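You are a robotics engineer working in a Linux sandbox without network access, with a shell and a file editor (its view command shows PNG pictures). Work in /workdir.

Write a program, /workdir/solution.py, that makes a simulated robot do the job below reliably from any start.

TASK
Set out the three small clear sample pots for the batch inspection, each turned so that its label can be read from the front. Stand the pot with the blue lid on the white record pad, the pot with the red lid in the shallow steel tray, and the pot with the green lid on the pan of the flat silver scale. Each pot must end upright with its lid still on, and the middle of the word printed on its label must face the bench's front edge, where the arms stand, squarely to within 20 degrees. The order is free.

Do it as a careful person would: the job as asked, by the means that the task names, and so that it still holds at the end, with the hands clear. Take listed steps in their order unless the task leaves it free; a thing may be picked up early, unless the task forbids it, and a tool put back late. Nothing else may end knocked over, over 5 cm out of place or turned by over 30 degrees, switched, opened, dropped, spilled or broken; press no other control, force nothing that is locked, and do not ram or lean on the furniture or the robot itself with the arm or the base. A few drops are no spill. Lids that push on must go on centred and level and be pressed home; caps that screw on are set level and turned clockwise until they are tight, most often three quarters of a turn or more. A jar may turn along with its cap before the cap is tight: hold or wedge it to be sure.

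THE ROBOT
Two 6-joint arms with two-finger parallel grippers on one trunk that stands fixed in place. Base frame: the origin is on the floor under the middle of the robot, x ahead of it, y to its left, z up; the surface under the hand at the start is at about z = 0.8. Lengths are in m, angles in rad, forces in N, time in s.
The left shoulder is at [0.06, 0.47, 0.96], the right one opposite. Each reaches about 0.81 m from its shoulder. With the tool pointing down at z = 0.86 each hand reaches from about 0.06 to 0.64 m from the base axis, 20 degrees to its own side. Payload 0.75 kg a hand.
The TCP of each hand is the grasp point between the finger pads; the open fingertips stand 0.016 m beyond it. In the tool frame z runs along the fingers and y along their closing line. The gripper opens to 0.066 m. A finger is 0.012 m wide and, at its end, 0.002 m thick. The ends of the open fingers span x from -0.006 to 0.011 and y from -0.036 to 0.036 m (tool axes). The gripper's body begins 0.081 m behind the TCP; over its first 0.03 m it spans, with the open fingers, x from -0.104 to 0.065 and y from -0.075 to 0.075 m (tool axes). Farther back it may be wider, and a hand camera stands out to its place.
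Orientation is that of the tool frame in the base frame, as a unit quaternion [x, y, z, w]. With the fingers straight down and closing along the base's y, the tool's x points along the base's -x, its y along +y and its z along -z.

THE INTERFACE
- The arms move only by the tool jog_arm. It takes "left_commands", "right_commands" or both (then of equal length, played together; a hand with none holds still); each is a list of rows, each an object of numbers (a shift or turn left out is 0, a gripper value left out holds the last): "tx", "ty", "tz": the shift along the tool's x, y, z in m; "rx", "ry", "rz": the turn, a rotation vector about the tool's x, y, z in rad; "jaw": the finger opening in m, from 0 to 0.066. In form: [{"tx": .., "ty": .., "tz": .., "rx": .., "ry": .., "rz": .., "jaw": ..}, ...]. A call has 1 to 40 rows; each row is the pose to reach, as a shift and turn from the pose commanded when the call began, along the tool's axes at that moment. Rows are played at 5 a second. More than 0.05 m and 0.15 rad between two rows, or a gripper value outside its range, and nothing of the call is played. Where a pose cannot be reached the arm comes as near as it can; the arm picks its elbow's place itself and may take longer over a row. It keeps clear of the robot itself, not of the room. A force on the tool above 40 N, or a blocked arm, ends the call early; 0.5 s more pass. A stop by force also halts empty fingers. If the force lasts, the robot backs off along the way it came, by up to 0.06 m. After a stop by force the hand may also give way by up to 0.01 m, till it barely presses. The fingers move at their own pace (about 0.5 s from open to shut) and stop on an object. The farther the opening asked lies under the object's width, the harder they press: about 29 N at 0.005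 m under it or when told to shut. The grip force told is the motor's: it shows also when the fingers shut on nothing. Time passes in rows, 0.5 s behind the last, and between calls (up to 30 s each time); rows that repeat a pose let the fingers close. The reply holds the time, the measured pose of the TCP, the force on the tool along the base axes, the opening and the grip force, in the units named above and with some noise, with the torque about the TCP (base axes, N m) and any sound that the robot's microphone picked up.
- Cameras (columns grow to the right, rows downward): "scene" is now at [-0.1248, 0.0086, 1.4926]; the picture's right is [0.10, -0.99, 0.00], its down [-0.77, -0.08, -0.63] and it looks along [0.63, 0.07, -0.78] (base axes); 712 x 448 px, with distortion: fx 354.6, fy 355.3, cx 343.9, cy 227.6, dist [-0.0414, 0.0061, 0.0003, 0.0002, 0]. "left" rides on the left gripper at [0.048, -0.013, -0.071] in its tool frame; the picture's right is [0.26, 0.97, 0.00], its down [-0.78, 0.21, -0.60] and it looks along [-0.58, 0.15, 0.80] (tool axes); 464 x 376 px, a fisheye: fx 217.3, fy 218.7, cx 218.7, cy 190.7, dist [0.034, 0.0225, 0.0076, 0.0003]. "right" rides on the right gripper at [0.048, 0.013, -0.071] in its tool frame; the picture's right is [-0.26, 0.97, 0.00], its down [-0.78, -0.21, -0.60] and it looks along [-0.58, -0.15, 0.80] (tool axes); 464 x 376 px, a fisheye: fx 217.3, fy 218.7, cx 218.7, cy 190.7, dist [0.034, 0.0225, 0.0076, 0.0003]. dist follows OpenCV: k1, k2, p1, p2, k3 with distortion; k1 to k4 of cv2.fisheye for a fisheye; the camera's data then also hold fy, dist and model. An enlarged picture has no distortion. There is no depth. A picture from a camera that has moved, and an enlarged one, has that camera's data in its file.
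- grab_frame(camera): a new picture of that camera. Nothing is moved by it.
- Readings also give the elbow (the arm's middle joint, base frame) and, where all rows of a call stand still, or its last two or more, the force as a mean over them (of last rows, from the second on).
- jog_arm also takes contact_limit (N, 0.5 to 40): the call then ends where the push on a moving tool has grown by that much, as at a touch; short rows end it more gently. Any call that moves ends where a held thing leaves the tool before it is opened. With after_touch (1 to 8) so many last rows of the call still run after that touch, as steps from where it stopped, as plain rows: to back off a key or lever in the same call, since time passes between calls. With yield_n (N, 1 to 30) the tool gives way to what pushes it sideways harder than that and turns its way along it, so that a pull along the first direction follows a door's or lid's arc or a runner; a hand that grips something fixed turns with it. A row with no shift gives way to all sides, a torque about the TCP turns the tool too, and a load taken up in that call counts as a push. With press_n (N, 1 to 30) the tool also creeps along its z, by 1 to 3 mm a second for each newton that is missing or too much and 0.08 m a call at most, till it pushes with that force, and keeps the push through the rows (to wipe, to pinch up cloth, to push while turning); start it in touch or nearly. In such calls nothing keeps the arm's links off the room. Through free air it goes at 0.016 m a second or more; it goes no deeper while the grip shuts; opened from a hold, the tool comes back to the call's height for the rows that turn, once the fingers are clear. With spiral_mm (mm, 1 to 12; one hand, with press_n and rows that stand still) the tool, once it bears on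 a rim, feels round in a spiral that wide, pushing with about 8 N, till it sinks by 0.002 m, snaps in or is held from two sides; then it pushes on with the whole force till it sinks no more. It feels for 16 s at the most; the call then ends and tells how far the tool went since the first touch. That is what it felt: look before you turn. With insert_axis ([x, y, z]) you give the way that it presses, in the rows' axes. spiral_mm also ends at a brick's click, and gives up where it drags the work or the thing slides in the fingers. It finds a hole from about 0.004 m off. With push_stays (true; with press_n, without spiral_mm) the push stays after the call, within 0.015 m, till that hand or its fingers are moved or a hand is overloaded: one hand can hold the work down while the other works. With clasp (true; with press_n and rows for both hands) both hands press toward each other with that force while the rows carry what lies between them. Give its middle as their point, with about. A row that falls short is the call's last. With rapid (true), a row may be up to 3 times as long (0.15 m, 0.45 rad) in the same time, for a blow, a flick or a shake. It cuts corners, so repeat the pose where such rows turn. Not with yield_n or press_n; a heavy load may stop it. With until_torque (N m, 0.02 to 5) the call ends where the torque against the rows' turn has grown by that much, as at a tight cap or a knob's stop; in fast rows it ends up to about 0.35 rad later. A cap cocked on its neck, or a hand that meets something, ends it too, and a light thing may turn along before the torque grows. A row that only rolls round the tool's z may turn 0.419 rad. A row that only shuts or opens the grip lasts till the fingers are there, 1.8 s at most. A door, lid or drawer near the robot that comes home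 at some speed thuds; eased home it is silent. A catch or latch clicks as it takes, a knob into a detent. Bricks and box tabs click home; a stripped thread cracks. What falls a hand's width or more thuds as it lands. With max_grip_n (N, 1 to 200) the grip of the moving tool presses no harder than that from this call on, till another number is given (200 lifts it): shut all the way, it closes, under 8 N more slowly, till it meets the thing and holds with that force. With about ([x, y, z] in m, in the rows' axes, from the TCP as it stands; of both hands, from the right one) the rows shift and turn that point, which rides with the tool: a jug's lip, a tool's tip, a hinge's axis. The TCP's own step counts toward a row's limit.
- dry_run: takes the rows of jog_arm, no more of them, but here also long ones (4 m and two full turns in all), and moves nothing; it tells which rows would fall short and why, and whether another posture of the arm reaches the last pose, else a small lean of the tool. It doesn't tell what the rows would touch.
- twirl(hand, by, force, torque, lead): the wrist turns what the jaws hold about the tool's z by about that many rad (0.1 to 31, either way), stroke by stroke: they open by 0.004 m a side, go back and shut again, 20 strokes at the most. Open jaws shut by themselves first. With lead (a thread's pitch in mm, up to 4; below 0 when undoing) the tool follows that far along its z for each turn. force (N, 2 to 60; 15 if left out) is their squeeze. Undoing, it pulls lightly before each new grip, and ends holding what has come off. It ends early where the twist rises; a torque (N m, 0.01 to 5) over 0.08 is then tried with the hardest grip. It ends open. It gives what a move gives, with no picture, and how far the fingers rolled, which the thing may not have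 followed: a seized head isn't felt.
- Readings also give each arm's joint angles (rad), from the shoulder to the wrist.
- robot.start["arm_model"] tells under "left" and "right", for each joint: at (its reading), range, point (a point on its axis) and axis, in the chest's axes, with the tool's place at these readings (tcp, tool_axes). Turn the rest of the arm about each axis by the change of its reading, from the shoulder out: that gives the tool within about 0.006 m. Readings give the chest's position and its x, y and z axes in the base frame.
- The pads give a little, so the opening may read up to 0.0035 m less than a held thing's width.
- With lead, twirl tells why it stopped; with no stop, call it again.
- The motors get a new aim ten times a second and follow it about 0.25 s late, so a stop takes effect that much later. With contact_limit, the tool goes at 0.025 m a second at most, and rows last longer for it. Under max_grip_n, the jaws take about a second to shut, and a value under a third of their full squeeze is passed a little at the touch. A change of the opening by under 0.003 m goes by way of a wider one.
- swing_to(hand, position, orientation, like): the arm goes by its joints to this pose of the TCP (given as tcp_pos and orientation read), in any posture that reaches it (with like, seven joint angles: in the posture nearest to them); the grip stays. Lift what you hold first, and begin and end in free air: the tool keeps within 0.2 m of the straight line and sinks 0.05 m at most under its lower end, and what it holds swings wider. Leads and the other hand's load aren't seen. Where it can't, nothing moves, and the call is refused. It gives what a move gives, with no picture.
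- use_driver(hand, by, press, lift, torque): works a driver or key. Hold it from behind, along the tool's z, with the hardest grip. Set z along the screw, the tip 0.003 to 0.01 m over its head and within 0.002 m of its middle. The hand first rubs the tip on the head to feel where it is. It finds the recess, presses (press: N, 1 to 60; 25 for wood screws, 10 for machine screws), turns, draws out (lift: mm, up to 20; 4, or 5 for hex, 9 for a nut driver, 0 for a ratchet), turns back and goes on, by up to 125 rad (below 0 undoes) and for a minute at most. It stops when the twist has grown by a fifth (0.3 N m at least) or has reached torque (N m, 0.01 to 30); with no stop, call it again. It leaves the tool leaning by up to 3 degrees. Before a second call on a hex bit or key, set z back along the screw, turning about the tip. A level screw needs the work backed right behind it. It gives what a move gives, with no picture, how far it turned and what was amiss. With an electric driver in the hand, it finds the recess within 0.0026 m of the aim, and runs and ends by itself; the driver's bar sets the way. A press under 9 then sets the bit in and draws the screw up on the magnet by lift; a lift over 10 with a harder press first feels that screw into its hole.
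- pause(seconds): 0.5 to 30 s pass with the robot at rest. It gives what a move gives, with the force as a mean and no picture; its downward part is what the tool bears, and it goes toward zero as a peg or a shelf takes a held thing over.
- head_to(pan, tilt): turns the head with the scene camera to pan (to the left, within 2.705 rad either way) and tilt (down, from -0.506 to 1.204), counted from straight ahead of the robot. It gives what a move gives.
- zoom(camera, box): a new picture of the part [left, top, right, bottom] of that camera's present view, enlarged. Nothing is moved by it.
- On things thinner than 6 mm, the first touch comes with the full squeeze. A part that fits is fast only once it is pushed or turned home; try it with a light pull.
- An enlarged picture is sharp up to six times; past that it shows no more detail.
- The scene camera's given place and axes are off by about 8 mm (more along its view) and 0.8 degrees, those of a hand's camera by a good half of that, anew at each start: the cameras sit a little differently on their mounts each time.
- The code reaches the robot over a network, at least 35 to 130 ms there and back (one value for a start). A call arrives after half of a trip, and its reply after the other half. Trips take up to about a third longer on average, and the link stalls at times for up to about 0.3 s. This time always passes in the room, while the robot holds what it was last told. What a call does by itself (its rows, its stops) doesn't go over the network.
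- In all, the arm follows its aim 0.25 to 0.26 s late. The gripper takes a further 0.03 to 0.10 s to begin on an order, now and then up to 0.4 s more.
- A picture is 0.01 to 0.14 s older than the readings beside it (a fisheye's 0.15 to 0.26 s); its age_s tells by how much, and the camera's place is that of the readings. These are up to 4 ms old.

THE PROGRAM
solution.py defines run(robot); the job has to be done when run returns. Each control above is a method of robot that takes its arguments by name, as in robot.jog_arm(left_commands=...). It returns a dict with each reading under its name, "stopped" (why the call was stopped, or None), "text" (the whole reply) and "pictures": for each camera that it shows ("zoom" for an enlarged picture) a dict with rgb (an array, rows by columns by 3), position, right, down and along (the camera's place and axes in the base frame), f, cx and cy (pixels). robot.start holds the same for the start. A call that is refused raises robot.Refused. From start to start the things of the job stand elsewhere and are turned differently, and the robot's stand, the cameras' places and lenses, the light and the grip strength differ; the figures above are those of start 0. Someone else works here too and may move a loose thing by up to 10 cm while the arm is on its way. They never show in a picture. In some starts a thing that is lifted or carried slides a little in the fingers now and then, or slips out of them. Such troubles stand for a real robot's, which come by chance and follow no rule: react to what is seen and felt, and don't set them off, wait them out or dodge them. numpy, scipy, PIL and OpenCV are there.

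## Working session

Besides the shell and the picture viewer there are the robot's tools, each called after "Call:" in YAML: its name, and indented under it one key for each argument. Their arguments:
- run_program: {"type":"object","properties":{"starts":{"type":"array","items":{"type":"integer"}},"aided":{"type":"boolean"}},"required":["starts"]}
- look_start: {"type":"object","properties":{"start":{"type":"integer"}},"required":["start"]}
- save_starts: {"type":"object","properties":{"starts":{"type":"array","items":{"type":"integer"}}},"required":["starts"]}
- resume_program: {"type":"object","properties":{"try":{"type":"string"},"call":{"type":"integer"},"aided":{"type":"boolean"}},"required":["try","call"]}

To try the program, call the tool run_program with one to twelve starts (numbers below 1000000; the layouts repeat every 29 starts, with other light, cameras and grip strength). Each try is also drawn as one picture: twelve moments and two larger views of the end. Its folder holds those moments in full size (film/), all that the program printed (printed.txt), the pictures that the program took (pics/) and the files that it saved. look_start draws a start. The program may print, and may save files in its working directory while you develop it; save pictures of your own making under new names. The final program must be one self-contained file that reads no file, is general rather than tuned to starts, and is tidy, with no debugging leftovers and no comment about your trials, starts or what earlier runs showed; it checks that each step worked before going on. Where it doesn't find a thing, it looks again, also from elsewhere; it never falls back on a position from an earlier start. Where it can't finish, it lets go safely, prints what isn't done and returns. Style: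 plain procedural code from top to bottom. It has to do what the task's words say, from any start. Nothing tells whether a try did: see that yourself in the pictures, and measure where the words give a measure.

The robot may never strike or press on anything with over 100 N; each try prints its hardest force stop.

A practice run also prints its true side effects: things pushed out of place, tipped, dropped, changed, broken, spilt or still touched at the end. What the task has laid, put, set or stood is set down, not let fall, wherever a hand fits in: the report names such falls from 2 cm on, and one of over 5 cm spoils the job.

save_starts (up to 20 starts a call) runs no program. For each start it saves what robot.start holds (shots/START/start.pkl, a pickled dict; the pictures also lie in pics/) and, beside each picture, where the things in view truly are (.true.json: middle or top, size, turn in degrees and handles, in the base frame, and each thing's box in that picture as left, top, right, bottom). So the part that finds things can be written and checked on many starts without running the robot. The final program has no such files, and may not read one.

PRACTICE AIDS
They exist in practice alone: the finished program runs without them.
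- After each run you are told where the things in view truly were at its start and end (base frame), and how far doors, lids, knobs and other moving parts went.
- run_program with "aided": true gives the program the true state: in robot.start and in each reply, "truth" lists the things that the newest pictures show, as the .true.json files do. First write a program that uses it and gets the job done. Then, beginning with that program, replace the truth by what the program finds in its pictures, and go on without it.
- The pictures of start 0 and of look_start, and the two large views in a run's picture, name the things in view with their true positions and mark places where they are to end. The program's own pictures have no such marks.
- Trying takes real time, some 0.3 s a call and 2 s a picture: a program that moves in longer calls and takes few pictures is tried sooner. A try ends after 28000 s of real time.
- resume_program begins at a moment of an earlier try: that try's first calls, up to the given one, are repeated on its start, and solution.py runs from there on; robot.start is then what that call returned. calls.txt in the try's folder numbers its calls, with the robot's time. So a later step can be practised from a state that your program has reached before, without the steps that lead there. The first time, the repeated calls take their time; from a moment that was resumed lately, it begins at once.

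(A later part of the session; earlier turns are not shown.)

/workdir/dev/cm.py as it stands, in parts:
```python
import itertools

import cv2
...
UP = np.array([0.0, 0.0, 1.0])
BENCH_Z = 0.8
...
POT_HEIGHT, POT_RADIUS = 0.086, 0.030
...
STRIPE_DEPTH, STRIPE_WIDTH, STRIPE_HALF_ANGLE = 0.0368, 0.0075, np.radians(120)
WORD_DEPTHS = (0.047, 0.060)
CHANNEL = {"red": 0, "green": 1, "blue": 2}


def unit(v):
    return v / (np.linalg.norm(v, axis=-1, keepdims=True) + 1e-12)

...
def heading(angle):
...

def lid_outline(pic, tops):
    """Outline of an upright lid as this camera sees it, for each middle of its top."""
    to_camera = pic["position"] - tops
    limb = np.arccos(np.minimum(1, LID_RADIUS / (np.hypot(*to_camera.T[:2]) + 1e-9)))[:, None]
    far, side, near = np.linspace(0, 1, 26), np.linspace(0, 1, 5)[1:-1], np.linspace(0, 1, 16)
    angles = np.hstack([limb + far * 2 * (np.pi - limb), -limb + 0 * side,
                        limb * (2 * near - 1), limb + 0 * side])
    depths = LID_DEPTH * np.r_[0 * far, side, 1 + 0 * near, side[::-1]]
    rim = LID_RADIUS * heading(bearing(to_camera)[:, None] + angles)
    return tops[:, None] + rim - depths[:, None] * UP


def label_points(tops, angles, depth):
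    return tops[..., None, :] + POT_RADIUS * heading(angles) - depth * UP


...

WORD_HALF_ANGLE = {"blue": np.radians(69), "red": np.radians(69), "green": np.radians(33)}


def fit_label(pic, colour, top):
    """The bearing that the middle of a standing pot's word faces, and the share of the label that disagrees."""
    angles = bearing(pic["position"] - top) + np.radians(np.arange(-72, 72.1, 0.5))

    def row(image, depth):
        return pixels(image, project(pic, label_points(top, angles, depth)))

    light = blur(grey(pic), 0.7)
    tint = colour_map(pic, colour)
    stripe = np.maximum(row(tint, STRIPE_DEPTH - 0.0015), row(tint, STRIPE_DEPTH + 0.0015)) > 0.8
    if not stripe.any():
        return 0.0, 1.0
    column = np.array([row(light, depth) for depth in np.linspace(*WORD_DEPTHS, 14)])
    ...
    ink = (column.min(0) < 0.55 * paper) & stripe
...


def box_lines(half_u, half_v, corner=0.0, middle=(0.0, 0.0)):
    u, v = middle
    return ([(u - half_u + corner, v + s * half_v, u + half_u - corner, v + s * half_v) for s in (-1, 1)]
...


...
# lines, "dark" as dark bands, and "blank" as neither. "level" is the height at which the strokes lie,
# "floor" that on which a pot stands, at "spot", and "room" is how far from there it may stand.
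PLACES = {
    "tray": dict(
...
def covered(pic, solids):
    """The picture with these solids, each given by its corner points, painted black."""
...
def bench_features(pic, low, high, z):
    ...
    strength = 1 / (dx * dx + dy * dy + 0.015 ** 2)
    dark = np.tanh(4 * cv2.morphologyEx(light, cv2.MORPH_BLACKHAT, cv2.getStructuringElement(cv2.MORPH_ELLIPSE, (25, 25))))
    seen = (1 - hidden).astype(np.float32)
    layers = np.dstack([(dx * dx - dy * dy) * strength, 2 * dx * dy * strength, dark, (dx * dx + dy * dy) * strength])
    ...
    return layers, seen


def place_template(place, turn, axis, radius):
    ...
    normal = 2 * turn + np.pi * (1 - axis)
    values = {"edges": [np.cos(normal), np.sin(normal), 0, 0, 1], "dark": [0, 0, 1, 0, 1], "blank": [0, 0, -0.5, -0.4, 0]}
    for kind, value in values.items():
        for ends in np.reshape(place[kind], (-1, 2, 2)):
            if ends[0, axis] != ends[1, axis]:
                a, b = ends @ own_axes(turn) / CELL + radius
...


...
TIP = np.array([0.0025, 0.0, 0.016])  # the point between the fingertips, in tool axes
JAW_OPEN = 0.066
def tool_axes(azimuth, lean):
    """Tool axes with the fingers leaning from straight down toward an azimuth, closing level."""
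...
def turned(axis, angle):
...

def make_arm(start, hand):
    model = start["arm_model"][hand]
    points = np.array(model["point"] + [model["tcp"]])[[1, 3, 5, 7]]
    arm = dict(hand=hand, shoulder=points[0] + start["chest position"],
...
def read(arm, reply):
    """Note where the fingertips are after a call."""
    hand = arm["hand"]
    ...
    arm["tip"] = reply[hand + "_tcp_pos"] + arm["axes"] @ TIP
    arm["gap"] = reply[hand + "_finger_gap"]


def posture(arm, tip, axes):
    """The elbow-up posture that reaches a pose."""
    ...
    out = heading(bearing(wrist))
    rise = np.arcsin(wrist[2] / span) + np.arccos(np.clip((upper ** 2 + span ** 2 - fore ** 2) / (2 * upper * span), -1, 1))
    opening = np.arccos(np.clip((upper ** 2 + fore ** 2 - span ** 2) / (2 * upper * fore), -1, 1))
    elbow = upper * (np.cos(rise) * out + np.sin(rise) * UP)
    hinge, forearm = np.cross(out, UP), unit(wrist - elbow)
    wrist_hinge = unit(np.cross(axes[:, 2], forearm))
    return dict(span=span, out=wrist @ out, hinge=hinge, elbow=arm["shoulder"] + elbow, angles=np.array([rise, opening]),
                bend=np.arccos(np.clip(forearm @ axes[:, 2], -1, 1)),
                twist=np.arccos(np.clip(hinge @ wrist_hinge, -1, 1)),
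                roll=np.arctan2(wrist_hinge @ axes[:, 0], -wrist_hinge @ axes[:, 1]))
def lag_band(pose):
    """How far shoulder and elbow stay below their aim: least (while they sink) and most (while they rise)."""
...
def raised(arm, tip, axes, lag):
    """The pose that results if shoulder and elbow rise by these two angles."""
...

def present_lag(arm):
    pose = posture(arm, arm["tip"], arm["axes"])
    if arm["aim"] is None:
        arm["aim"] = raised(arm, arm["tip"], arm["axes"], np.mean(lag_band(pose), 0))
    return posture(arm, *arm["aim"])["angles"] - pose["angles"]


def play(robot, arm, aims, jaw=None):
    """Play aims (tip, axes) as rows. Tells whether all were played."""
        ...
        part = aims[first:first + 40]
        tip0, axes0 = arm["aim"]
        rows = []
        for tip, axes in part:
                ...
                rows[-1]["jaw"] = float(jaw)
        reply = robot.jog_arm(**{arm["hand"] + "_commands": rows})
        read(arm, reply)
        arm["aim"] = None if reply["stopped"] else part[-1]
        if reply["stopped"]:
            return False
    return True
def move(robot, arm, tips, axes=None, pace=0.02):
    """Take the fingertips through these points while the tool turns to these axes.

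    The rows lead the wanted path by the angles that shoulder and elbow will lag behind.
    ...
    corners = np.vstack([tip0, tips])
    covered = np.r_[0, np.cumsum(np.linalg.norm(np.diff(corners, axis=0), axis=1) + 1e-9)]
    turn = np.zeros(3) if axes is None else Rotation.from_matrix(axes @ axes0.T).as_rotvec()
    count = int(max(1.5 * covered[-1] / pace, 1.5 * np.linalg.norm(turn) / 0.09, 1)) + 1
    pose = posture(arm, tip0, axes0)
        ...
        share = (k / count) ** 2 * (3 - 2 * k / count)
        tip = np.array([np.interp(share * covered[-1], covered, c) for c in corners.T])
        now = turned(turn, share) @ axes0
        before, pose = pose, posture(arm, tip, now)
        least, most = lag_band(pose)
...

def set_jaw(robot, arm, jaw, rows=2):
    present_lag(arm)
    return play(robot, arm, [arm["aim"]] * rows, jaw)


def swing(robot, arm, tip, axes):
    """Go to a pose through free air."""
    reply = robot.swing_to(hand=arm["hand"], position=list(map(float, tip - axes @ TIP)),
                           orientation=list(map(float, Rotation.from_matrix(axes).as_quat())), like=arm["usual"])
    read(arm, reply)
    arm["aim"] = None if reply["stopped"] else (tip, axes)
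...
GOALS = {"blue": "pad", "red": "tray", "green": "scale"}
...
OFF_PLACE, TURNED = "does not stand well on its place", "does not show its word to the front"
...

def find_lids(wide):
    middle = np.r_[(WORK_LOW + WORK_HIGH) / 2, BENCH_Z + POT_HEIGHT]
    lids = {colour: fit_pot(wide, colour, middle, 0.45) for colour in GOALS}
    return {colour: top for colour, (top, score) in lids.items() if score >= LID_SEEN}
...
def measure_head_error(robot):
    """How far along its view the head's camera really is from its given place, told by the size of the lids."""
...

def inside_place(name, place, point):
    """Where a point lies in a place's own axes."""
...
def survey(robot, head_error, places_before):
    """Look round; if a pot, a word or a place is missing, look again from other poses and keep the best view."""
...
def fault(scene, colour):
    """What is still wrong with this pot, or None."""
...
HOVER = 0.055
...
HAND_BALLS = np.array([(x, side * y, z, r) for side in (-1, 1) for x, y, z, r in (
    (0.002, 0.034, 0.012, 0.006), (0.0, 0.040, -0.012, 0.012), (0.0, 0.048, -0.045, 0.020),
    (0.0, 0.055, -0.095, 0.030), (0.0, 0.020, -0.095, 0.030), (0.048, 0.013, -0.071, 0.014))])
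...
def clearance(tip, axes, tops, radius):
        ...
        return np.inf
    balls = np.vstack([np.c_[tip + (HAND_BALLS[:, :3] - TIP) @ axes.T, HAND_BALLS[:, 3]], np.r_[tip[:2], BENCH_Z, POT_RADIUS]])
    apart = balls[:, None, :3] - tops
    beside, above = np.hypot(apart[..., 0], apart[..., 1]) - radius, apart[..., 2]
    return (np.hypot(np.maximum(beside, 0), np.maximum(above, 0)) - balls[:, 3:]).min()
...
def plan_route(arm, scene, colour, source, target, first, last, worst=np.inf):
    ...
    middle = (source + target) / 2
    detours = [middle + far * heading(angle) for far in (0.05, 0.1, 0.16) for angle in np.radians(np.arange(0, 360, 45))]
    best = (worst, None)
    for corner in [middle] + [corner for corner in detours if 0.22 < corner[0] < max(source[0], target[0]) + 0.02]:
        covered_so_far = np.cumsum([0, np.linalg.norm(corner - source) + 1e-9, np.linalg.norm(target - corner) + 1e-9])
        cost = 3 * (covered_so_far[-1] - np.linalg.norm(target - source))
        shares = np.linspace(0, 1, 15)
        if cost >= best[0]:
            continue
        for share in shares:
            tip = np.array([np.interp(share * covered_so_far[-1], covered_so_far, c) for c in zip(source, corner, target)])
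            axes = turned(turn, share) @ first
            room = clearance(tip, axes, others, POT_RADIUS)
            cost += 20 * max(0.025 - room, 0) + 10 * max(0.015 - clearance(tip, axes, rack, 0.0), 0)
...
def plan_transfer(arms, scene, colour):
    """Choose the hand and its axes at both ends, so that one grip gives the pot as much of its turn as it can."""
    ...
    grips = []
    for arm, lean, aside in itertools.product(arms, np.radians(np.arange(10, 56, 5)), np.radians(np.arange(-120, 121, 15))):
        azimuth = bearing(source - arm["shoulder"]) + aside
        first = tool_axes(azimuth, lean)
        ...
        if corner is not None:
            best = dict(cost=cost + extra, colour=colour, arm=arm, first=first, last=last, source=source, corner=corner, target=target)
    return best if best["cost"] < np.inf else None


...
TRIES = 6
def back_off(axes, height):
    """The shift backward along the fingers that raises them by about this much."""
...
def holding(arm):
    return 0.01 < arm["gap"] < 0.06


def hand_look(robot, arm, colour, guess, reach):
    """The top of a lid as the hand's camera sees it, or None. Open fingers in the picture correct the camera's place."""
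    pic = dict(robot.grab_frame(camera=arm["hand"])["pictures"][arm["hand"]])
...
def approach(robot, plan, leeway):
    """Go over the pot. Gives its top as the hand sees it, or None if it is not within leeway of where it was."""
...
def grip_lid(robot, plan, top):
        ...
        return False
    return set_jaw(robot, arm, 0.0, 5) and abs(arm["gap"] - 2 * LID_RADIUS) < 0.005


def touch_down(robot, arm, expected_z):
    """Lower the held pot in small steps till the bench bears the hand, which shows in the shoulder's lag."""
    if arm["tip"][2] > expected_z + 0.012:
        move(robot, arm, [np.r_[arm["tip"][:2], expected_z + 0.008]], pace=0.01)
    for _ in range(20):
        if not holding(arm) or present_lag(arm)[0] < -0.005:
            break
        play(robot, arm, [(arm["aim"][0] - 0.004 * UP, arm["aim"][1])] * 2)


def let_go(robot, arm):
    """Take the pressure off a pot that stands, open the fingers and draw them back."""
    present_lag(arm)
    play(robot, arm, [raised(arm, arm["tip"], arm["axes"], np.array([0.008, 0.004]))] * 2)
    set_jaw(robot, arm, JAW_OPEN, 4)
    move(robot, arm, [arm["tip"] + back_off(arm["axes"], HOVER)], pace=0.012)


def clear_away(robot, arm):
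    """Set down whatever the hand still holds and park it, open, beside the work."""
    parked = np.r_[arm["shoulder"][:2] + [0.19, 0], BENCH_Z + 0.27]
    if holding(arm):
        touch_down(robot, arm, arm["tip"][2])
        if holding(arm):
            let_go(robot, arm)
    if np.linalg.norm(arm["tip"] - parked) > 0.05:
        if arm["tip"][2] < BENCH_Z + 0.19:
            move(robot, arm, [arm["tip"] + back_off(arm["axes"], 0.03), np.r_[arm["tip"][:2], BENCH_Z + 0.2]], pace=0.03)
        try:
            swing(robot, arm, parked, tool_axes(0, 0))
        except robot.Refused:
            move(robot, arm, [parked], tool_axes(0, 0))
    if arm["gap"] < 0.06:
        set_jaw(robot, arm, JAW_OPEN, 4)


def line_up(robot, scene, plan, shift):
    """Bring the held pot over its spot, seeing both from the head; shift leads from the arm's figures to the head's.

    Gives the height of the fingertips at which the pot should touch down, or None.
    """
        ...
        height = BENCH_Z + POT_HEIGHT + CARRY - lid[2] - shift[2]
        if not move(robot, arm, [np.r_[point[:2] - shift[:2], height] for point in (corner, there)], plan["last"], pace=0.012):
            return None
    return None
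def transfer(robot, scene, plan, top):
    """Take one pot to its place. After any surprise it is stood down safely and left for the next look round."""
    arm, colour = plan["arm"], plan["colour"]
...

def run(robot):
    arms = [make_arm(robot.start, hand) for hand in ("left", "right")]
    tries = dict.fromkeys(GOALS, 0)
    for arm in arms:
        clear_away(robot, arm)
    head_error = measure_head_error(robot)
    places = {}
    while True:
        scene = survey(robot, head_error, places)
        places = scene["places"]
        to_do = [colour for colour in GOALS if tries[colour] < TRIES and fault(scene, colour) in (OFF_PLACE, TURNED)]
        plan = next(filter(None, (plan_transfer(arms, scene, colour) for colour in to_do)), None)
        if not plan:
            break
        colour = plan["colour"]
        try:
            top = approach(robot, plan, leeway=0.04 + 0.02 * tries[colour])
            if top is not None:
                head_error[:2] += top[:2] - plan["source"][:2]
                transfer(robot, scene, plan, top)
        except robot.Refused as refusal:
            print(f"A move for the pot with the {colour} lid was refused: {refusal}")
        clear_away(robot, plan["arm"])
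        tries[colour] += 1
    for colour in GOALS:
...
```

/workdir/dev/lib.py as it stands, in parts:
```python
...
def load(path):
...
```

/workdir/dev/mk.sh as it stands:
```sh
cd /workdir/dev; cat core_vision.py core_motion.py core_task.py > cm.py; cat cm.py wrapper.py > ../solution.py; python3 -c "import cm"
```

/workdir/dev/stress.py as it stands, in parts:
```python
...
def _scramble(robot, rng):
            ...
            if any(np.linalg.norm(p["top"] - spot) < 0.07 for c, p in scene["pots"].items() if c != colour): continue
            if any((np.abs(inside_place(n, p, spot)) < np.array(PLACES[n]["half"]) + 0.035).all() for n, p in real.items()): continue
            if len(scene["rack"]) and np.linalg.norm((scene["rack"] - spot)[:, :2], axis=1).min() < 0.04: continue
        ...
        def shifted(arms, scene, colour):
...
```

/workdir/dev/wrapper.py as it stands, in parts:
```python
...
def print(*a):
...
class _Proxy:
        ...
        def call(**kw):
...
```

```bash
cd /workdir; python3 - <<'EOF'
import pickle,numpy as np,glob
g=[]
for d in sorted(glob.glob('runs/01[267]_start*')):
    L=pickle.load(open(d+'/log.pkl','rb'))
    v=[r[h+'_grasp_force'] for n,kw,r in L if 'left_force' in r for h in('left','right') if 0.01<r[h+'_finger_gap']<0.06]
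    o=[r[h+'_grasp_force'] for n,kw,r in L if 'left_force' in r for h in('left','right') if r[h+'_finger_gap']>0.06]
    g.append((min(v),max(v),max(o)))
print(np.array(g).min(0),np.array(g).max(0))
EOF
cd dev; python3 - <<'EOF'
import re
def sub(path, old, new):
    s=open(path).read(); assert s.count(old)==1,(path,old,s.count(old)); open(path,'w').write(s.replace(old,new))
V,M,T='core_vision.py','core_motion.py','core_task.py'
sub(V,'import itertools\n','''"""Stand three sample pots on their places, each with the word on its label facing the bench's front edge.

The head's camera finds the pots, the words and the places. A hand takes a pot by its lid, guided by its own
camera, turns it on a low way to its place and sets it down by touch. After each pot the head looks round
again, and whatever is not right yet is taken up once more.
"""
import itertools
''')
sub(V,'''WORD_DEPTHS = (0.047, 0.060)
''','''WORD_DEPTHS = (0.047, 0.060)
WORD_HALF_ANGLE = {"blue": np.radians(69), "red": np.radians(69), "green": np.radians(33)}
''')
sub(V,'''WORD_HALF_ANGLE = {"blue": np.radians(69), "red": np.radians(69), "green": np.radians(33)}


def fit_label''','def fit_label')
sub(V,'''CHANNEL = {"red": 0, "green": 1, "blue": 2}

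''','''CHANNEL = {"red": 0, "green": 1, "blue": 2}


# ---------------------------------------------------------------- geometry and pictures
''')
sub(V,'''def lid_outline(''','''# ---------------------------------------------------------------- finding pots, words and fingers

def lid_outline(''')
sub(V,'''def box_lines(half_u, half_v, corner=0.0, middle=(0.0, 0.0)):
''','''# ---------------------------------------------------------------- finding the places

def box_lines(half_u, half_v, corner=0.0, middle=(0.0, 0.0)):
    """The four sides of a rectangle as strokes, stopping short of its corners."""
''')
sub(V,'''# "floor" that on which a pot stands, at "spot", and "room" is how far from there it may stand.
''','''# "floor" that on which a pot stands, at "spot", and "room" is how far from there it may stand. "half" is
# half the size of the place and "least" the lowest score of a match that counts as found.
''')
sub(V,'''def label_points(tops, angles, depth):
''','''def label_points(tops, angles, depth):
    """Points on the walls of pots with these tops, at these bearings and this depth."""
''')
# motion
sub(M,'''def make_arm(start, hand):
''','''def make_arm(start, hand):
    """What is kept about an arm: its build, its last aim and how its camera seems shifted."""
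''')
sub(M,'''    """Note where the fingertips are after a call."""''','''    """Note where the fingertips are after a call, and how they grip."""''')
sub(M,'''    arm["gap"] = reply[hand + "_finger_gap"]
''','''    arm["gap"], arm["squeeze"] = reply[hand + "_finger_gap"], reply[hand + "_grasp_force"]
''')
sub(M,'''def present_lag(arm):
    pose = posture(arm, arm["tip"], arm["axes"])
    if arm["aim"] is None:
        arm["aim"] = raised(arm, arm["tip"], arm["axes"], np.mean(lag_band(pose), 0))
    return posture(arm, *arm["aim"])["angles"] - pose["angles"]
''','''def present_aim(arm):
    """The pose (tip, axes) that the arm was last told; where that is unknown, it is reckoned from the usual lag."""
    if arm["aim"] is None:
        usual_lag = np.mean(lag_band(posture(arm, arm["tip"], arm["axes"])), 0)
        arm["aim"] = raised(arm, arm["tip"], arm["axes"], usual_lag)
    return arm["aim"]


def present_lag(arm):
    """The angles by which shoulder and elbow now stay below their aim."""
    return posture(arm, *present_aim(arm))["angles"] - posture(arm, arm["tip"], arm["axes"])["angles"]
''')
sub(M,'''        tip0, axes0 = arm["aim"]
        rows = []''','''        tip0, axes0 = present_aim(arm)
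        rows = []''')
sub(M,'''        reply = robot.jog_arm(**{arm["hand"] + "_commands": rows})
''','''        try:
            reply = robot.jog_arm(**{arm["hand"] + "_commands": rows})
        except robot.Refused:
            return False
''')
sub(M,'''    """Take the fingertips through these points while the tool turns to these axes.
''','''    """Take the fingertips through these points while the tool turns to these axes. Tells whether it went through.
''')
sub(M,'''    covered = np.r_[0, np.cumsum(np.linalg.norm(np.diff(corners, axis=0), axis=1) + 1e-9)]
''','')
sub(M,'''    count = int(max(1.5 * covered[-1] / pace,''','''    count = int(max(1.5 * way_length(corners) / pace,''')
sub(M,'''        tip = np.array([np.interp(share * covered[-1], covered, c) for c in corners.T])
        now = turned(turn, share) @ axes0
''','''        tip, now = on_way(corners, share), turned(turn, share) @ axes0
''')
sub(M,'''def make_arm(''','''def way_length(corners):
    return np.linalg.norm(np.diff(corners, axis=0), axis=1).sum()


def on_way(corners, share):
    """The point after this share of the way through these corners."""
    marks = np.r_[0, np.cumsum(np.linalg.norm(np.diff(corners, axis=0), axis=1) + 1e-9)]
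    return np.array([np.interp(share * marks[-1], marks, values) for values in np.transpose(corners)])


def make_arm(''')
sub(M,'''def set_jaw(robot, arm, jaw, rows=2):
    present_lag(arm)
    return play(robot, arm, [arm["aim"]] * rows, jaw)
''','''def set_jaw(robot, arm, jaw):
    return play(robot, arm, [present_aim(arm)] * 5, jaw)
''')
sub(M,'''    """Go to a pose through free air."""
    reply = robot.swing_to(hand=arm["hand"], position=list(map(float, tip - axes @ TIP)),
                           orientation=list(map(float, Rotation.from_matrix(axes).as_quat())), like=arm["usual"])
''','''    """Go to a pose through free air, by the joints or else in a straight line. Tells whether it went through."""
    try:
        reply = robot.swing_to(hand=arm["hand"], position=list(map(float, tip - axes @ TIP)),
                               orientation=list(map(float, Rotation.from_matrix(axes).as_quat())), like=arm["usual"])
    except robot.Refused:
        return move(robot, arm, [tip], axes)
''')
# task
sub(T,'''def find_lids(wide):
''','''def find_lids(wide):
    """The tops of the lids that show in a picture of the whole work area."""
''')
sub(T,'''        covered_so_far = np.cumsum([0, np.linalg.norm(corner - source) + 1e-9, np.linalg.norm(target - corner) + 1e-9])
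        cost = 3 * (covered_so_far[-1] - np.linalg.norm(target - source))
        shares = np.linspace(0, 1, 15)
        if cost >= best[0]:
            continue
        for share in shares:
            tip = np.array([np.interp(share * covered_so_far[-1], covered_so_far, c) for c in zip(source, corner, target)])
            axes = turned(turn, share) @ first
''','''        way = np.array([source, corner, target])
        cost = 3 * (way_length(way) - np.linalg.norm(target - source))
        if cost >= best[0]:
            continue
        for share in np.linspace(0, 1, 15):
            tip, axes = on_way(way, share), turned(turn, share) @ first
''')
sub(T,'''    return 0.01 < arm["gap"] < 0.06
''','''    return 0.01 < arm["gap"] < 0.06 and arm["squeeze"] > 3
''')
sub(T,'set_jaw(robot, arm, 0.0, 5) and','set_jaw(robot, arm, 0.0) and')
s=open(T).read()
a=s.index('def touch_down('); b=s.index('def line_up(')
s=s[:a]+'''def touch_down(robot, arm, expected_z):
    """Lower the held pot in small steps till it bears the hand, which shows in the shoulder's lag.

    Tells whether it stands, still in the fingers.
    """
    if arm["tip"][2] > expected_z + 0.012:
        move(robot, arm, [np.r_[arm["tip"][:2], expected_z + 0.008]], pace=0.01)
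    for _ in range(20):
        if not holding(arm) or present_lag(arm)[0] < -0.005:
            return holding(arm)
        tip, axes = present_aim(arm)
        if not play(robot, arm, [(tip - 0.004 * UP, axes)] * 2):
            return False
    return False


def let_go(robot, arm):
    """Take the pressure off a pot that stands, open the fingers and, once they are open, draw them back."""
    play(robot, arm, [raised(arm, arm["tip"], arm["axes"], np.array([0.008, 0.004]))] * 2)
    if any(set_jaw(robot, arm, JAW_OPEN) and arm["gap"] > 0.06 for _ in range(3)):
        move(robot, arm, [arm["tip"] + back_off(arm["axes"], HOVER)], pace=0.012)


def clear_away(robot, arm):
    """Set down whatever the hand still holds and park it, open, beside the work. Tells whether it is parked."""
    parked = np.r_[arm["shoulder"][:2] + [0.19, 0], BENCH_Z + 0.27]
    for _ in range(10):
        if holding(arm):
            if touch_down(robot, arm, arm["tip"][2]):
                let_go(robot, arm)
        elif arm["tip"][2] < BENCH_Z + 0.18:
            move(robot, arm, [arm["tip"] + back_off(arm["axes"], 0.03), np.r_[arm["tip"][:2], BENCH_Z + 0.2]])
        elif np.linalg.norm(arm["tip"] - parked) > 0.05:
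            swing(robot, arm, parked, tool_axes(0, 0))
        elif arm["gap"] < 0.06:
            set_jaw(robot, arm, JAW_OPEN)
        else:
            return True
    return False


'''+s[b:]
open(T,'w').write(s)
sub(T,'''            touch_down(robot, arm, expected_z)
            if not holding(arm):
                return
''','''            if not touch_down(robot, arm, expected_z):
                return
''')
sub(T,'''After any surprise it is stood down safely and left for the next look round."""''','''After any surprise this ends early, at a point where the pot can be stood down."""''')
s=open(T).read()
s=s[:s.index('def run(robot):')]+'''def run(robot):
    arms = [make_arm(robot.start, hand) for hand in ("left", "right")]
    hands_clear = all([clear_away(robot, arm) for arm in arms])
    head_error = measure_head_error(robot)
    scene = survey(robot, head_error, {})
    tries = dict.fromkeys(GOALS, 0)
    while hands_clear:
        to_do = [colour for colour in GOALS if tries[colour] < TRIES and fault(scene, colour) in (OFF_PLACE, TURNED)]
        plan = next(filter(None, (plan_transfer(arms, scene, colour) for colour in to_do)), None)
        if not plan:
            break
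        top = approach(robot, plan, leeway=0.04 + 0.02 * tries[plan["colour"]])
        if top is not None:
            head_error[:2] += top[:2] - plan["source"][:2]
            transfer(robot, scene, plan, top)
        tries[plan["colour"]] += 1
        hands_clear = clear_away(robot, plan["arm"])
        scene = survey(robot, head_error, scene["places"])
    if not hands_clear:
        print("Not done: a hand could not be moved clear of the work.")
    for colour in GOALS:
        if fault(scene, colour):
            print(f"Not done: the pot with the {colour} lid {fault(scene, colour)}.")
'''
open(T,'w').write(s)
EOF
sh mk.sh; python3 -m pyflakes cm.py 2>&1 | head; awk 'length>120{print FILENAME": "FNR": "length}' cm.py; wc -l cm.py
```

```text
[21.1 22.4  0.2] [32.7 33.7  0.3]
python3.13: No module named pyflakes
cm.py: 294: 123
cm.py: 306: 122
cm.py: 404: 124
cm.py: 409: 121
cm.py: 686: 127
cm.py: 705: 121
cm.py: 730: 124
cm.py: 747: 135
cm.py: 766: 121
cm.py: 884: 127
944 cm.py
```

```bash
cd /workdir/dev; python3 - <<'EOF'
def sub(path, old, new):
    s=open(path).read(); assert s.count(old)==1,(path,old,s.count(old)); open(path,'w').write(s.replace(old,new))
V,M,T='core_vision.py','core_motion.py','core_task.py'
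sub(V,'''    dark = np.tanh(4 * cv2.morphologyEx(light, cv2.MORPH_BLACKHAT, cv2.getStructuringElement(cv2.MORPH_ELLIPSE, (25, 25))))
''','''    disc = cv2.getStructuringElement(cv2.MORPH_ELLIPSE, (25, 25))
    dark = np.tanh(4 * cv2.morphologyEx(light, cv2.MORPH_BLACKHAT, disc))
''')
sub(V,'''    values = {"edges": [np.cos(normal), np.sin(normal), 0, 0, 1], "dark": [0, 0, 1, 0, 1], "blank": [0, 0, -0.5, -0.4, 0]}
''','''    values = {"edges": [np.cos(normal), np.sin(normal), 0, 0, 1],
              "dark": [0, 0, 1, 0, 1],
              "blank": [0, 0, -0.5, -0.4, 0]}
''')
sub(M,'''    rise = np.arcsin(wrist[2] / span) + np.arccos(np.clip((upper ** 2 + span ** 2 - fore ** 2) / (2 * upper * span), -1, 1))
    opening = np.arccos(np.clip((upper ** 2 + fore ** 2 - span ** 2) / (2 * upper * fore), -1, 1))
''','''    rise = np.arcsin(wrist[2] / span) + angle_between(upper, span, fore)
    opening = angle_between(upper, fore, span)
''')
sub(M,'''def posture(''','''def angle_between(a, b, opposite):
    """The angle between two sides of a triangle."""
    return np.arccos(np.clip((a ** 2 + b ** 2 - opposite ** 2) / (2 * a * b), -1, 1))


def posture(''')
sub(M,'''    return dict(span=span, out=wrist @ out, hinge=hinge, elbow=arm["shoulder"] + elbow, angles=np.array([rise, opening]),
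                bend=''','''    return dict(span=span, out=wrist @ out, hinge=hinge, elbow=arm["shoulder"] + elbow,
                angles=np.array([rise, opening]),
                bend=''')
sub(T,'''    balls = np.vstack([np.c_[tip + (HAND_BALLS[:, :3] - TIP) @ axes.T, HAND_BALLS[:, 3]], np.r_[tip[:2], BENCH_Z, POT_RADIUS]])
''','''    balls = np.vstack([np.c_[tip + (HAND_BALLS[:, :3] - TIP) @ axes.T, HAND_BALLS[:, 3]],
                       np.r_[tip[:2], BENCH_Z, POT_RADIUS]])
''')
sub(T,'''    detours = [middle + far * heading(angle) for far in (0.05, 0.1, 0.16) for angle in np.radians(np.arange(0, 360, 45))]
''','''    sideways = heading(np.radians(np.arange(0, 360, 45)))
    detours = [middle + far * side for far in (0.05, 0.1, 0.16) for side in sideways]
''')
sub(T,'''    for arm, lean, aside in itertools.product(arms, np.radians(np.arange(10, 56, 5)), np.radians(np.arange(-120, 121, 15))):
''','''    leans, asides = np.radians(np.arange(10, 56, 5)), np.radians(np.arange(-120, 121, 15))
    for arm, lean, aside in itertools.product(arms, leans, asides):
''')
sub(T,'''            best = dict(cost=cost + extra, colour=colour, arm=arm, first=first, last=last, source=source, corner=corner, target=target)
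''','''            best = dict(cost=cost + extra, colour=colour, arm=arm, first=first, last=last,
                        source=source, corner=corner, target=target)
''')
sub(T,'''    """The top of a lid as the hand's camera sees it, or None. Open fingers in the picture correct the camera's place."""''','''    """The top of a lid as the hand's camera sees it, or None. Open fingers in view correct the camera's place."""''')
sub(T,'''        if not move(robot, arm, [np.r_[point[:2] - shift[:2], height] for point in (corner, there)], plan["last"], pace=0.012):
''','''        way = [np.r_[point[:2] - shift[:2], height] for point in (corner, there)]
        if not move(robot, arm, way, plan["last"], pace=0.012):
''')
EOF
sh mk.sh; awk 'length>120{print FILENAME": "FNR": "length}' cm.py; python3 - <<'EOF'
import ast,re
src=open('/workdir/dev/cm.py').read(); t=ast.parse(src)
names=[n.name for n in t.body if isinstance(n,ast.FunctionDef)]+[x.id for n in t.body if isinstance(n,ast.Assign) for tg in n.targets for x in ast.walk(tg) if isinstance(x,ast.Name)]
print('unused:',[n for n in names if len(re.findall(r'\b'+n+r'\b',src))<2])
for f in t.body:
    if isinstance(f,ast.FunctionDef):
        st={x.id for x in ast.walk(f) if isinstance(x,ast.Name) and isinstance(x.ctx,ast.Store)}|{a.arg for a in f.args.args}
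        ld={x.id for x in ast.walk(f) if isinstance(x,ast.Name) and isinstance(x.ctx,ast.Load)}
        if st-ld-{'_'}: print(f.name,'unused',st-ld)
        if st&set(names): print(f.name,'shadows',st&set(names))
EOF
```

```text
unused: ['run']
inside_place unused {'name'}
```

```bash
cd /workdir/dev; sed -i 's/def inside_place(name, place, point)/def inside_place(place, point)/; s/inside_place(name, place, /inside_place(place, /g' core_task.py; sed -i 's/inside_place(n, p, spot)/inside_place(p, spot)/' stress.py; grep -n inside_place core_task.py; sh mk.sh; cp cm.py ../solution.py; sed -n '/^# -* arms/,/^# -* looking round/p' ../solution.py | head -150
```

```text
53:def inside_place(place, point):
105:              if (np.abs(inside_place(place, standing_on(PLACES[name]["floor"]))) < PLACES[name]["half"]).all()]
149:    if (np.abs(inside_place(place, pot["top"]) - PLACES[name]["spot"]) > PLACES[name]["room"]).any():
# ---------------------------------------------------------------- arms

TIP = np.array([0.0025, 0.0, 0.016])  # the point between the fingertips, in tool axes
JAW_OPEN = 0.066


def tool_axes(azimuth, lean):
    """Tool axes with the fingers leaning from straight down toward an azimuth, closing level."""
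    return Rotation.from_euler("ZY", [azimuth, np.pi - lean]).as_matrix()


def turned(axis, angle):
    return Rotation.from_rotvec(np.asarray(axis) * angle).as_matrix()


def way_length(corners):
    return np.linalg.norm(np.diff(corners, axis=0), axis=1).sum()


def on_way(corners, share):
    """The point after this share of the way through these corners."""
    marks = np.r_[0, np.cumsum(np.linalg.norm(np.diff(corners, axis=0), axis=1) + 1e-9)]
    return np.array([np.interp(share * marks[-1], marks, values) for values in np.transpose(corners)])


def make_arm(start, hand):
    """What is kept about an arm: its build, its last aim and how its camera seems shifted."""
    model = start["arm_model"][hand]
    points = np.array(model["point"] + [model["tcp"]])[[1, 3, 5, 7]]
    arm = dict(hand=hand, shoulder=points[0] + start["chest position"],
               lengths=np.linalg.norm(np.diff(points, axis=0), axis=1),
               usual=start[hand + "_joint angles"], aim=None, mount=np.zeros(3), mount_score=0.0)
    read(arm, start)
    return arm


def read(arm, reply):
    """Note where the fingertips are after a call, and how they grip."""
    hand = arm["hand"]
    arm["axes"] = Rotation.from_quat(reply[hand + "_orientation"]).as_matrix()
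    arm["tip"] = reply[hand + "_tcp_pos"] + arm["axes"] @ TIP
    arm["gap"], arm["squeeze"] = reply[hand + "_finger_gap"], reply[hand + "_grasp_force"]


def angle_between(a, b, opposite):
    """The angle between two sides of a triangle."""
    return np.arccos(np.clip((a ** 2 + b ** 2 - opposite ** 2) / (2 * a * b), -1, 1))


def posture(arm, tip, axes):
    """The elbow-up posture that reaches a pose."""
    upper, fore, last = arm["lengths"]
    wrist = tip - axes @ (TIP + [0, 0, last]) - arm["shoulder"]
    span = np.linalg.norm(wrist)
    out = heading(bearing(wrist))
    rise = np.arcsin(wrist[2] / span) + angle_between(upper, span, fore)
    opening = angle_between(upper, fore, span)
    elbow = upper * (np.cos(rise) * out + np.sin(rise) * UP)
    hinge, forearm = np.cross(out, UP), unit(wrist - elbow)
    wrist_hinge = unit(np.cross(axes[:, 2], forearm))
    return dict(span=span, out=wrist @ out, hinge=hinge, elbow=arm["shoulder"] + elbow,
                angles=np.array([rise, opening]),
                bend=np.arccos(np.clip(forearm @ axes[:, 2], -1, 1)),
                twist=np.arccos(np.clip(hinge @ wrist_hinge, -1, 1)),
                roll=np.arctan2(wrist_hinge @ axes[:, 0], -wrist_hinge @ axes[:, 1]))


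def lag_band(pose):
    """How far shoulder and elbow stay below their aim: least (while they sink) and most (while they rise)."""
    return np.array([0.003, 0.0]), np.array([0.097 * pose["out"], 0.016])


def raised(arm, tip, axes, lag):
    """The pose that results if shoulder and elbow rise by these two angles."""
    pose = posture(arm, tip, axes)
    for pivot, angle in ((pose["elbow"], lag[1]), (arm["shoulder"], lag[0])):
        turn = turned(pose["hinge"], angle)
        tip, axes = pivot + turn @ (tip - pivot), turn @ axes
    return tip, axes


def present_aim(arm):
    """The pose (tip, axes) that the arm was last told; where that is unknown, it is reckoned from the usual lag."""
    if arm["aim"] is None:
        usual_lag = np.mean(lag_band(posture(arm, arm["tip"], arm["axes"])), 0)
        arm["aim"] = raised(arm, arm["tip"], arm["axes"], usual_lag)
    return arm["aim"]


def present_lag(arm):
    """The angles by which shoulder and elbow now stay below their aim."""
    return posture(arm, *present_aim(arm))["angles"] - posture(arm, arm["tip"], arm["axes"])["angles"]


def play(robot, arm, aims, jaw=None):
    """Play aims (tip, axes) as rows. Tells whether all were played."""
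    for first in range(0, len(aims), 40):
        part = aims[first:first + 40]
        tip0, axes0 = present_aim(arm)
        rows = []
        for tip, axes in part:
            shift = axes0.T @ ((tip - axes @ TIP) - (tip0 - axes0 @ TIP))
            turn = Rotation.from_matrix(axes0.T @ axes).as_rotvec()
            rows.append(dict(zip(("tx", "ty", "tz", "rx", "ry", "rz"), map(float, np.r_[shift, turn]))))
            if jaw is not None:
                rows[-1]["jaw"] = float(jaw)
        try:
            reply = robot.jog_arm(**{arm["hand"] + "_commands": rows})
        except robot.Refused:
            return False
        read(arm, reply)
        arm["aim"] = None if reply["stopped"] else part[-1]
        if reply["stopped"]:
            return False
    return True


def move(robot, arm, tips, axes=None, pace=0.02):
    """Take the fingertips through these points while the tool turns to these axes. Tells whether it went through.

    The rows lead the wanted path by the angles that shoulder and elbow will lag behind.
    """
    lag = present_lag(arm)
    tip0, axes0 = arm["tip"], arm["axes"]
    led_tip, led_axes = raised(arm, tip0, axes0, lag)
    rest_shift, rest_turn = arm["aim"][0] - led_tip, arm["aim"][1] @ led_axes.T
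    corners = np.vstack([tip0, tips])
    turn = np.zeros(3) if axes is None else Rotation.from_matrix(axes @ axes0.T).as_rotvec()
    count = int(max(1.5 * way_length(corners) / pace, 1.5 * np.linalg.norm(turn) / 0.09, 1)) + 1
    pose = posture(arm, tip0, axes0)
    least, most = lag_band(pose)
    excess = np.maximum(lag - most, 0)
    aims = []
    for k in range(1, count + 1):
        share = (k / count) ** 2 * (3 - 2 * k / count)
        tip, now = on_way(corners, share), turned(turn, share) @ axes0
        before, pose = pose, posture(arm, tip, now)
        least, most = lag_band(pose)
        change = np.clip(8 * (pose["angles"] - before["angles"]), -0.03, 0.03)
        lag = np.clip(lag + change, np.minimum(least, lag), most + excess)
        tip, now = raised(arm, tip, now, lag)
        aims.append((tip + rest_shift, rest_turn @ now))
    return play(robot, arm, aims + aims[-1:])


def set_jaw(robot, arm, jaw):
    return play(robot, arm, [present_aim(arm)] * 5, jaw)


def swing(robot, arm, tip, axes):
```

Call:
run_program:
  starts: [412,413,414,415,416,417,418,419,420,421,422,423]

```text
start 412: the program ran to its end; ended at 170 s after 128 calls; force stops 0; side effects: none; picture: runs/018_start412/film.png
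truly, at the start (base frame, m): retain pot middle [0.53, 0.15, 0.841], turned -35.0 degrees; batch record pad middle [0.369, 0.265, 0.804], turned -42.0 degrees; reject pot middle [0.57, -0.04, 0.841], turned -145.0 degrees; steel tray middle [0.36, -0.029, 0.809], turned -63.0 degrees; quality sample pot middle [0.625, -0.157, 0.841], turned -35.0 degrees; check scale pan top [0.438, -0.26, 0.818], turned -90.0 degrees; check scale middle [0.42, -0.26, 0.809], turned -90.0 degrees; pre-inked stamp middle [0.485, 0.67, 0.833], turned -84.0 degrees; check scale tare button middle [0.334, -0.315, 0.819], slid to -0.0 (shut 0.0, open 0.002); green start button middle [0.58, 0.618, 0.86], slid to -0.0 (shut 0.0, open 0.004); green pot lid middle [0.625, -0.157, 0.879], turned -35.0 degrees; red pot lid middle [0.57, -0.04, 0.879], turned -145.0 degrees; leak tester lid middle [0.626, 0.69, 0.914], turned to -0.0 degrees (shut 0.0, open 105.0); top left drawer middle [0.443, 0.737, 0.668], slid to 0.0 (shut 0.0, open 0.36); sponge middle [0.68, 0.83, 0.816]; blue pot lid middle [0.53, 0.15, 0.879], turned -35.0 degrees
truly, at the end (base frame, m): retain pot middle [0.369, 0.267, 0.849], turned -90.0 degrees; batch record pad middle [0.37, 0.264, 0.804], turned -42.0 degrees; reject pot middle [0.355, -0.028, 0.845], turned -88.0 degrees; steel tray middle [0.36, -0.029, 0.809], turned -63.0 degrees; quality sample pot middle [0.433, -0.259, 0.859], turned -90.0 degrees; check scale pan top [0.438, -0.26, 0.818], turned -90.0 degrees; blue pot lid middle [0.369, 0.267, 0.887], turned -90.0 degrees; row lifter switch middle [0.362, -0.695, 0.888], turned to 45.0 degrees (shut -45.0, open 45.0); check scale tare button middle [0.334, -0.315, 0.819], slid to -0.0 (shut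 0.0, open 0.002); green pot lid middle [0.433, -0.259, 0.897], turned -90.0 degrees; red emergency stop button middle [0.457, -0.695, 0.907], slid to 0.0 (shut 0.0, open 0.007); nest stops switch middle [0.362, -0.785, 0.888], turned to -45.0 degrees (shut -45.0, open 45.0); check scale middle [0.42, -0.26, 0.809], turned -90.0 degrees; pre-inked stamp middle [0.485, 0.67, 0.833], turned -84.0 degrees; blue reset button middle [0.455, -0.785, 0.885], slid to -0.0 (shut 0.0, open 0.004); green start button middle [0.58, 0.618, 0.86], slid to -0.0 (shut 0.0, open 0.004)
truly, parts that move: check scale tare button slides from 0 (shut) to 2 (open) mm: -0 at the start, -0 to -0 on the way, -0 at the end; green start button slides from 0 (shut) to 4 (open) mm: -0 at the start, -0 to -0 on the way, -0 at the end; leak tester lid turns from 0 (shut) to 105 (open) degrees: -0 at the start, -0 to -0 on the way, -0 at the end; top left drawer slides from 0 (shut) to 360 (open) mm: 0 at the start, 0 to 0 on the way, 0 at the end; row lifter switch turns from -45 (shut) to 45 (open) degrees: 45 at the start, 45 to 45 on the way, 45 at the end; red emergency stop button slides from 0 (shut) to 7 (open) mm: 0 at the start, 0 to 0 on the way, 0 at the end; nest stops switch turns from -45 (shut) to 45 (open) degrees: -45 at the start, -45 to -45 on the way, -45 at the end; blue reset button slides from 0 (shut) to 4 (open) mm: -0 at the start, -0 to -0 on the way, -0 at the end

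start 413: the program ran to its end; ended at 177 s after 134 calls; force stops 0; side effects: none; picture: runs/018_start413/film.png
truly, at the start (base frame, m): retain pot middle [0.48, 0.15, 0.841], turned -35.0 degrees; batch record pad middle [0.32, 0.219, 0.804], turned 151.0 degrees; reject pot middle [0.52, -0.04, 0.841], turned -145.0 degrees; steel tray middle [0.337, -0.021, 0.809], turned -112.0 degrees; quality sample pot middle [0.575, -0.157, 0.841], turned -35.0 degrees; check scale pan top [0.388, -0.26, 0.818], turned -90.0 degrees; blue pot lid middle [0.48, 0.15, 0.879], turned -35.0 degrees; red pot lid middle [0.52, -0.04, 0.879], turned -145.0 degrees; check scale middle [0.37, -0.26, 0.809], turned -90.0 degrees; check scale tare button middle [0.284, -0.315, 0.819], slid to -0.0 (shut 0.0, open 0.002); green pot lid middle [0.575, -0.157, 0.879], turned -35.0 degrees; green capped syringe middle [0.575, 0.17, 0.837], turned -90.0 degrees; grey capped syringe middle [0.575, 0.195, 0.837], turned -90.0 degrees; blue sample rack middle [0.575, 0.22, 0.817], turned -90.0 degrees
truly, at the end (base frame, m): retain pot middle [0.317, 0.215, 0.849], turned -91.0 degrees; batch record pad middle [0.32, 0.219, 0.804], turned 151.0 degrees; reject pot middle [0.322, -0.019, 0.845], turned -92.0 degrees; steel tray middle [0.337, -0.021, 0.809], turned -112.0 degrees; quality sample pot middle [0.384, -0.262, 0.859], turned -91.0 degrees; check scale pan top [0.388, -0.26, 0.818], turned -90.0 degrees; green pot lid middle [0.384, -0.262, 0.897], turned -91.0 degrees; check scale tare button middle [0.284, -0.315, 0.819], slid to -0.0 (shut 0.0, open 0.002); row lifter switch middle [0.312, -0.695, 0.888], turned to 45.0 degrees (shut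 -45.0, open 45.0); blue pot lid middle [0.317, 0.215, 0.887], turned -91.0 degrees; red emergency stop button middle [0.407, -0.695, 0.907], slid to 0.0 (shut 0.0, open 0.007); check scale middle [0.37, -0.26, 0.809], turned -90.0 degrees; pre-inked stamp middle [0.435, 0.67, 0.833], turned -84.0 degrees; nest stops switch middle [0.312, -0.785, 0.888], turned to -45.0 degrees (shut -45.0, open 45.0); green start button middle [0.53, 0.618, 0.86], slid to -0.0 (shut 0.0, open 0.004); blue reset button middle [0.405, -0.785, 0.885], slid to -0.0 (shut 0.0, open 0.004)
truly, parts that move: check scale tare button slides from 0 (shut) to 2 (open) mm: -0 at the start, -0 to -0 on the way, -0 at the end; row lifter switch turns from -45 (shut) to 45 (open) degrees: 45 at the start, 45 to 45 on the way, 45 at the end; red emergency stop button slides from 0 (shut) to 7 (open) mm: 0 at the start, 0 to 0 on the way, 0 at the end; blue reset button slides from 0 (shut) to 4 (open) mm: -0 at the start, -0 to -0 on the way, -0 at the end; nest stops switch turns from -45 (shut) to 45 (open) degrees: -45 at the start, -45 to -45 on the way, -45 at the end; green start button slides from 0 (shut) to 4 (open) mm: -0 at the start, -0 to -0 on the way, -0 at the end; leak tester lid turns from 0 (shut) to 105 (open) degrees: -0 at the start, -0 to -0 on the way, -0 at the end; front conveyor belt slides from -1 (shut) to 1 (open) mm: 0 at the start, 0 to 0 on the way, 0 at the end

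start 414: the program ran to its end; ended at 174 s after 124 calls; force stops 0; side effects: none; picture: runs/018_start414/film.png
truly, at the start (base frame, m): retain pot middle [0.48, 0.1, 0.841], turned -35.0 degrees; batch record pad middle [0.314, 0.05, 0.804], turned 4.0 degrees; reject pot middle [0.52, -0.09, 0.841], turned -145.0 degrees; steel tray middle [0.311, -0.118, 0.809], turned -163.0 degrees; quality sample pot middle [0.575, -0.207, 0.841], turned -35.0 degrees; check scale pan top [0.388, -0.31, 0.818], turned -90.0 degrees; pre-inked stamp middle [0.435, 0.62, 0.833], turned -84.0 degrees; leak tester lid middle [0.576, 0.64, 0.914], turned to -0.0 degrees (shut 0.0, open 105.0); green start button middle [0.53, 0.568, 0.86], slid to -0.0 (shut 0.0, open 0.004); check scale middle [0.37, -0.31, 0.809], turned -90.0 degrees; check scale tare button middle [0.284, -0.365, 0.819], slid to -0.0 (shut 0.0, open 0.002); red pot lid middle [0.52, -0.09, 0.879], turned -145.0 degrees; green pot lid middle [0.575, -0.207, 0.879], turned -35.0 degrees; sponge middle [0.63, 0.78, 0.816]; top left drawer middle [0.393, 0.687, 0.668], slid to 0.0 (shut 0.0, open 0.36); spray bottle middle [0.65, 0.92, 0.935], turned -10.0 degrees
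truly, at the end (base frame, m): retain pot middle [0.315, 0.045, 0.849], turned -90.0 degrees; batch record pad middle [0.315, 0.048, 0.804], turned 4.0 degrees; reject pot middle [0.317, -0.114, 0.845], turned -93.0 degrees; steel tray middle [0.311, -0.118, 0.809], turned -163.0 degrees; quality sample pot middle [0.384, -0.302, 0.859], turned -91.0 degrees; check scale pan top [0.388, -0.31, 0.818], turned -90.0 degrees; green pot lid middle [0.384, -0.302, 0.897], turned -91.0 degrees; check scale tare button middle [0.284, -0.365, 0.819], slid to -0.0 (shut 0.0, open 0.002); check scale middle [0.37, -0.31, 0.809], turned -90.0 degrees; row lifter switch middle [0.312, -0.745, 0.888], turned to 45.0 degrees (shut -45.0, open 45.0); pre-inked stamp middle [0.435, 0.62, 0.833], turned -84.0 degrees; red emergency stop button middle [0.407, -0.745, 0.907], slid to 0.0 (shut 0.0, open 0.007); green start button middle [0.53, 0.568, 0.86], slid to -0.0 (shut 0.0, open 0.004); leak tester lid middle [0.576, 0.64, 0.914], turned to -0.0 degrees (shut 0.0, open 105.0); red pot lid middle [0.317, -0.114, 0.883], turned -93.0 degrees; nest stops switch middle [0.312, -0.835, 0.888], turned to -45.0 degrees (shut -45.0, open 45.0)
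truly, parts that move: leak tester lid turns from 0 (shut) to 105 (open) degrees: -0 at the start, -0 to -0 on the way, -0 at the end; green start button slides from 0 (shut) to 4 (open) mm: -0 at the start, -0 to -0 on the way, -0 at the end; check scale tare button slides from 0 (shut) to 2 (open) mm: -0 at the start, -0 to -0 on the way, -0 at the end; top left drawer slides from 0 (shut) to 360 (open) mm: 0 at the start, 0 to 0 on the way, 0 at the end; row lifter switch turns from -45 (shut) to 45 (open) degrees: 45 at the start, 45 to 45 on the way, 45 at the end; red emergency stop button slides from 0 (shut) to 7 (open) mm: 0 at the start, 0 to 0 on the way, 0 at the end; nest stops switch turns from -45 (shut) to 45 (open) degrees: -45 at the start, -45 to -45 on the way, -45 at the end; blue reset button slides from 0 (shut) to 4 (open) mm: -0 at the start, -0 to -0 on the way, -0 at the end

start 415: the program ran to its end; ended at 174 s after 128 calls; force stops 0; side effects: none; picture: runs/018_start415/film.png
truly, at the start (base frame, m): retain pot middle [0.48, 0.1, 0.841], turned -35.0 degrees; batch record pad middle [0.269, 0.122, 0.804], turned -103.0 degrees; reject pot middle [0.52, -0.09, 0.841], turned -145.0 degrees; steel tray middle [0.342, -0.082, 0.809], turned -50.0 degrees; quality sample pot middle [0.575, -0.207, 0.841], turned -35.0 degrees; check scale pan top [0.388, -0.31, 0.818], turned -90.0 degrees; blue pot lid middle [0.48, 0.1, 0.879], turned -35.0 degrees; red pot lid middle [0.52, -0.09, 0.879], turned -145.0 degrees; green capped syringe middle [0.575, 0.12, 0.837], turned -90.0 degrees; grey capped syringe middle [0.575, 0.145, 0.837], turned -90.0 degrees; check scale middle [0.37, -0.31, 0.809],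 turned -90.0 degrees; check scale tare button middle [0.284, -0.365, 0.819], slid to -0.0 (shut 0.0, open 0.002); blue sample rack middle [0.575, 0.17, 0.817], turned -90.0 degrees; green pot lid middle [0.575, -0.207, 0.879], turned -35.0 degrees; syringe middle [0.733, -0.001, 0.884], turned -90.0 degrees; syringe middle [0.733, -0.036, 0.884], turned -90.0 degrees
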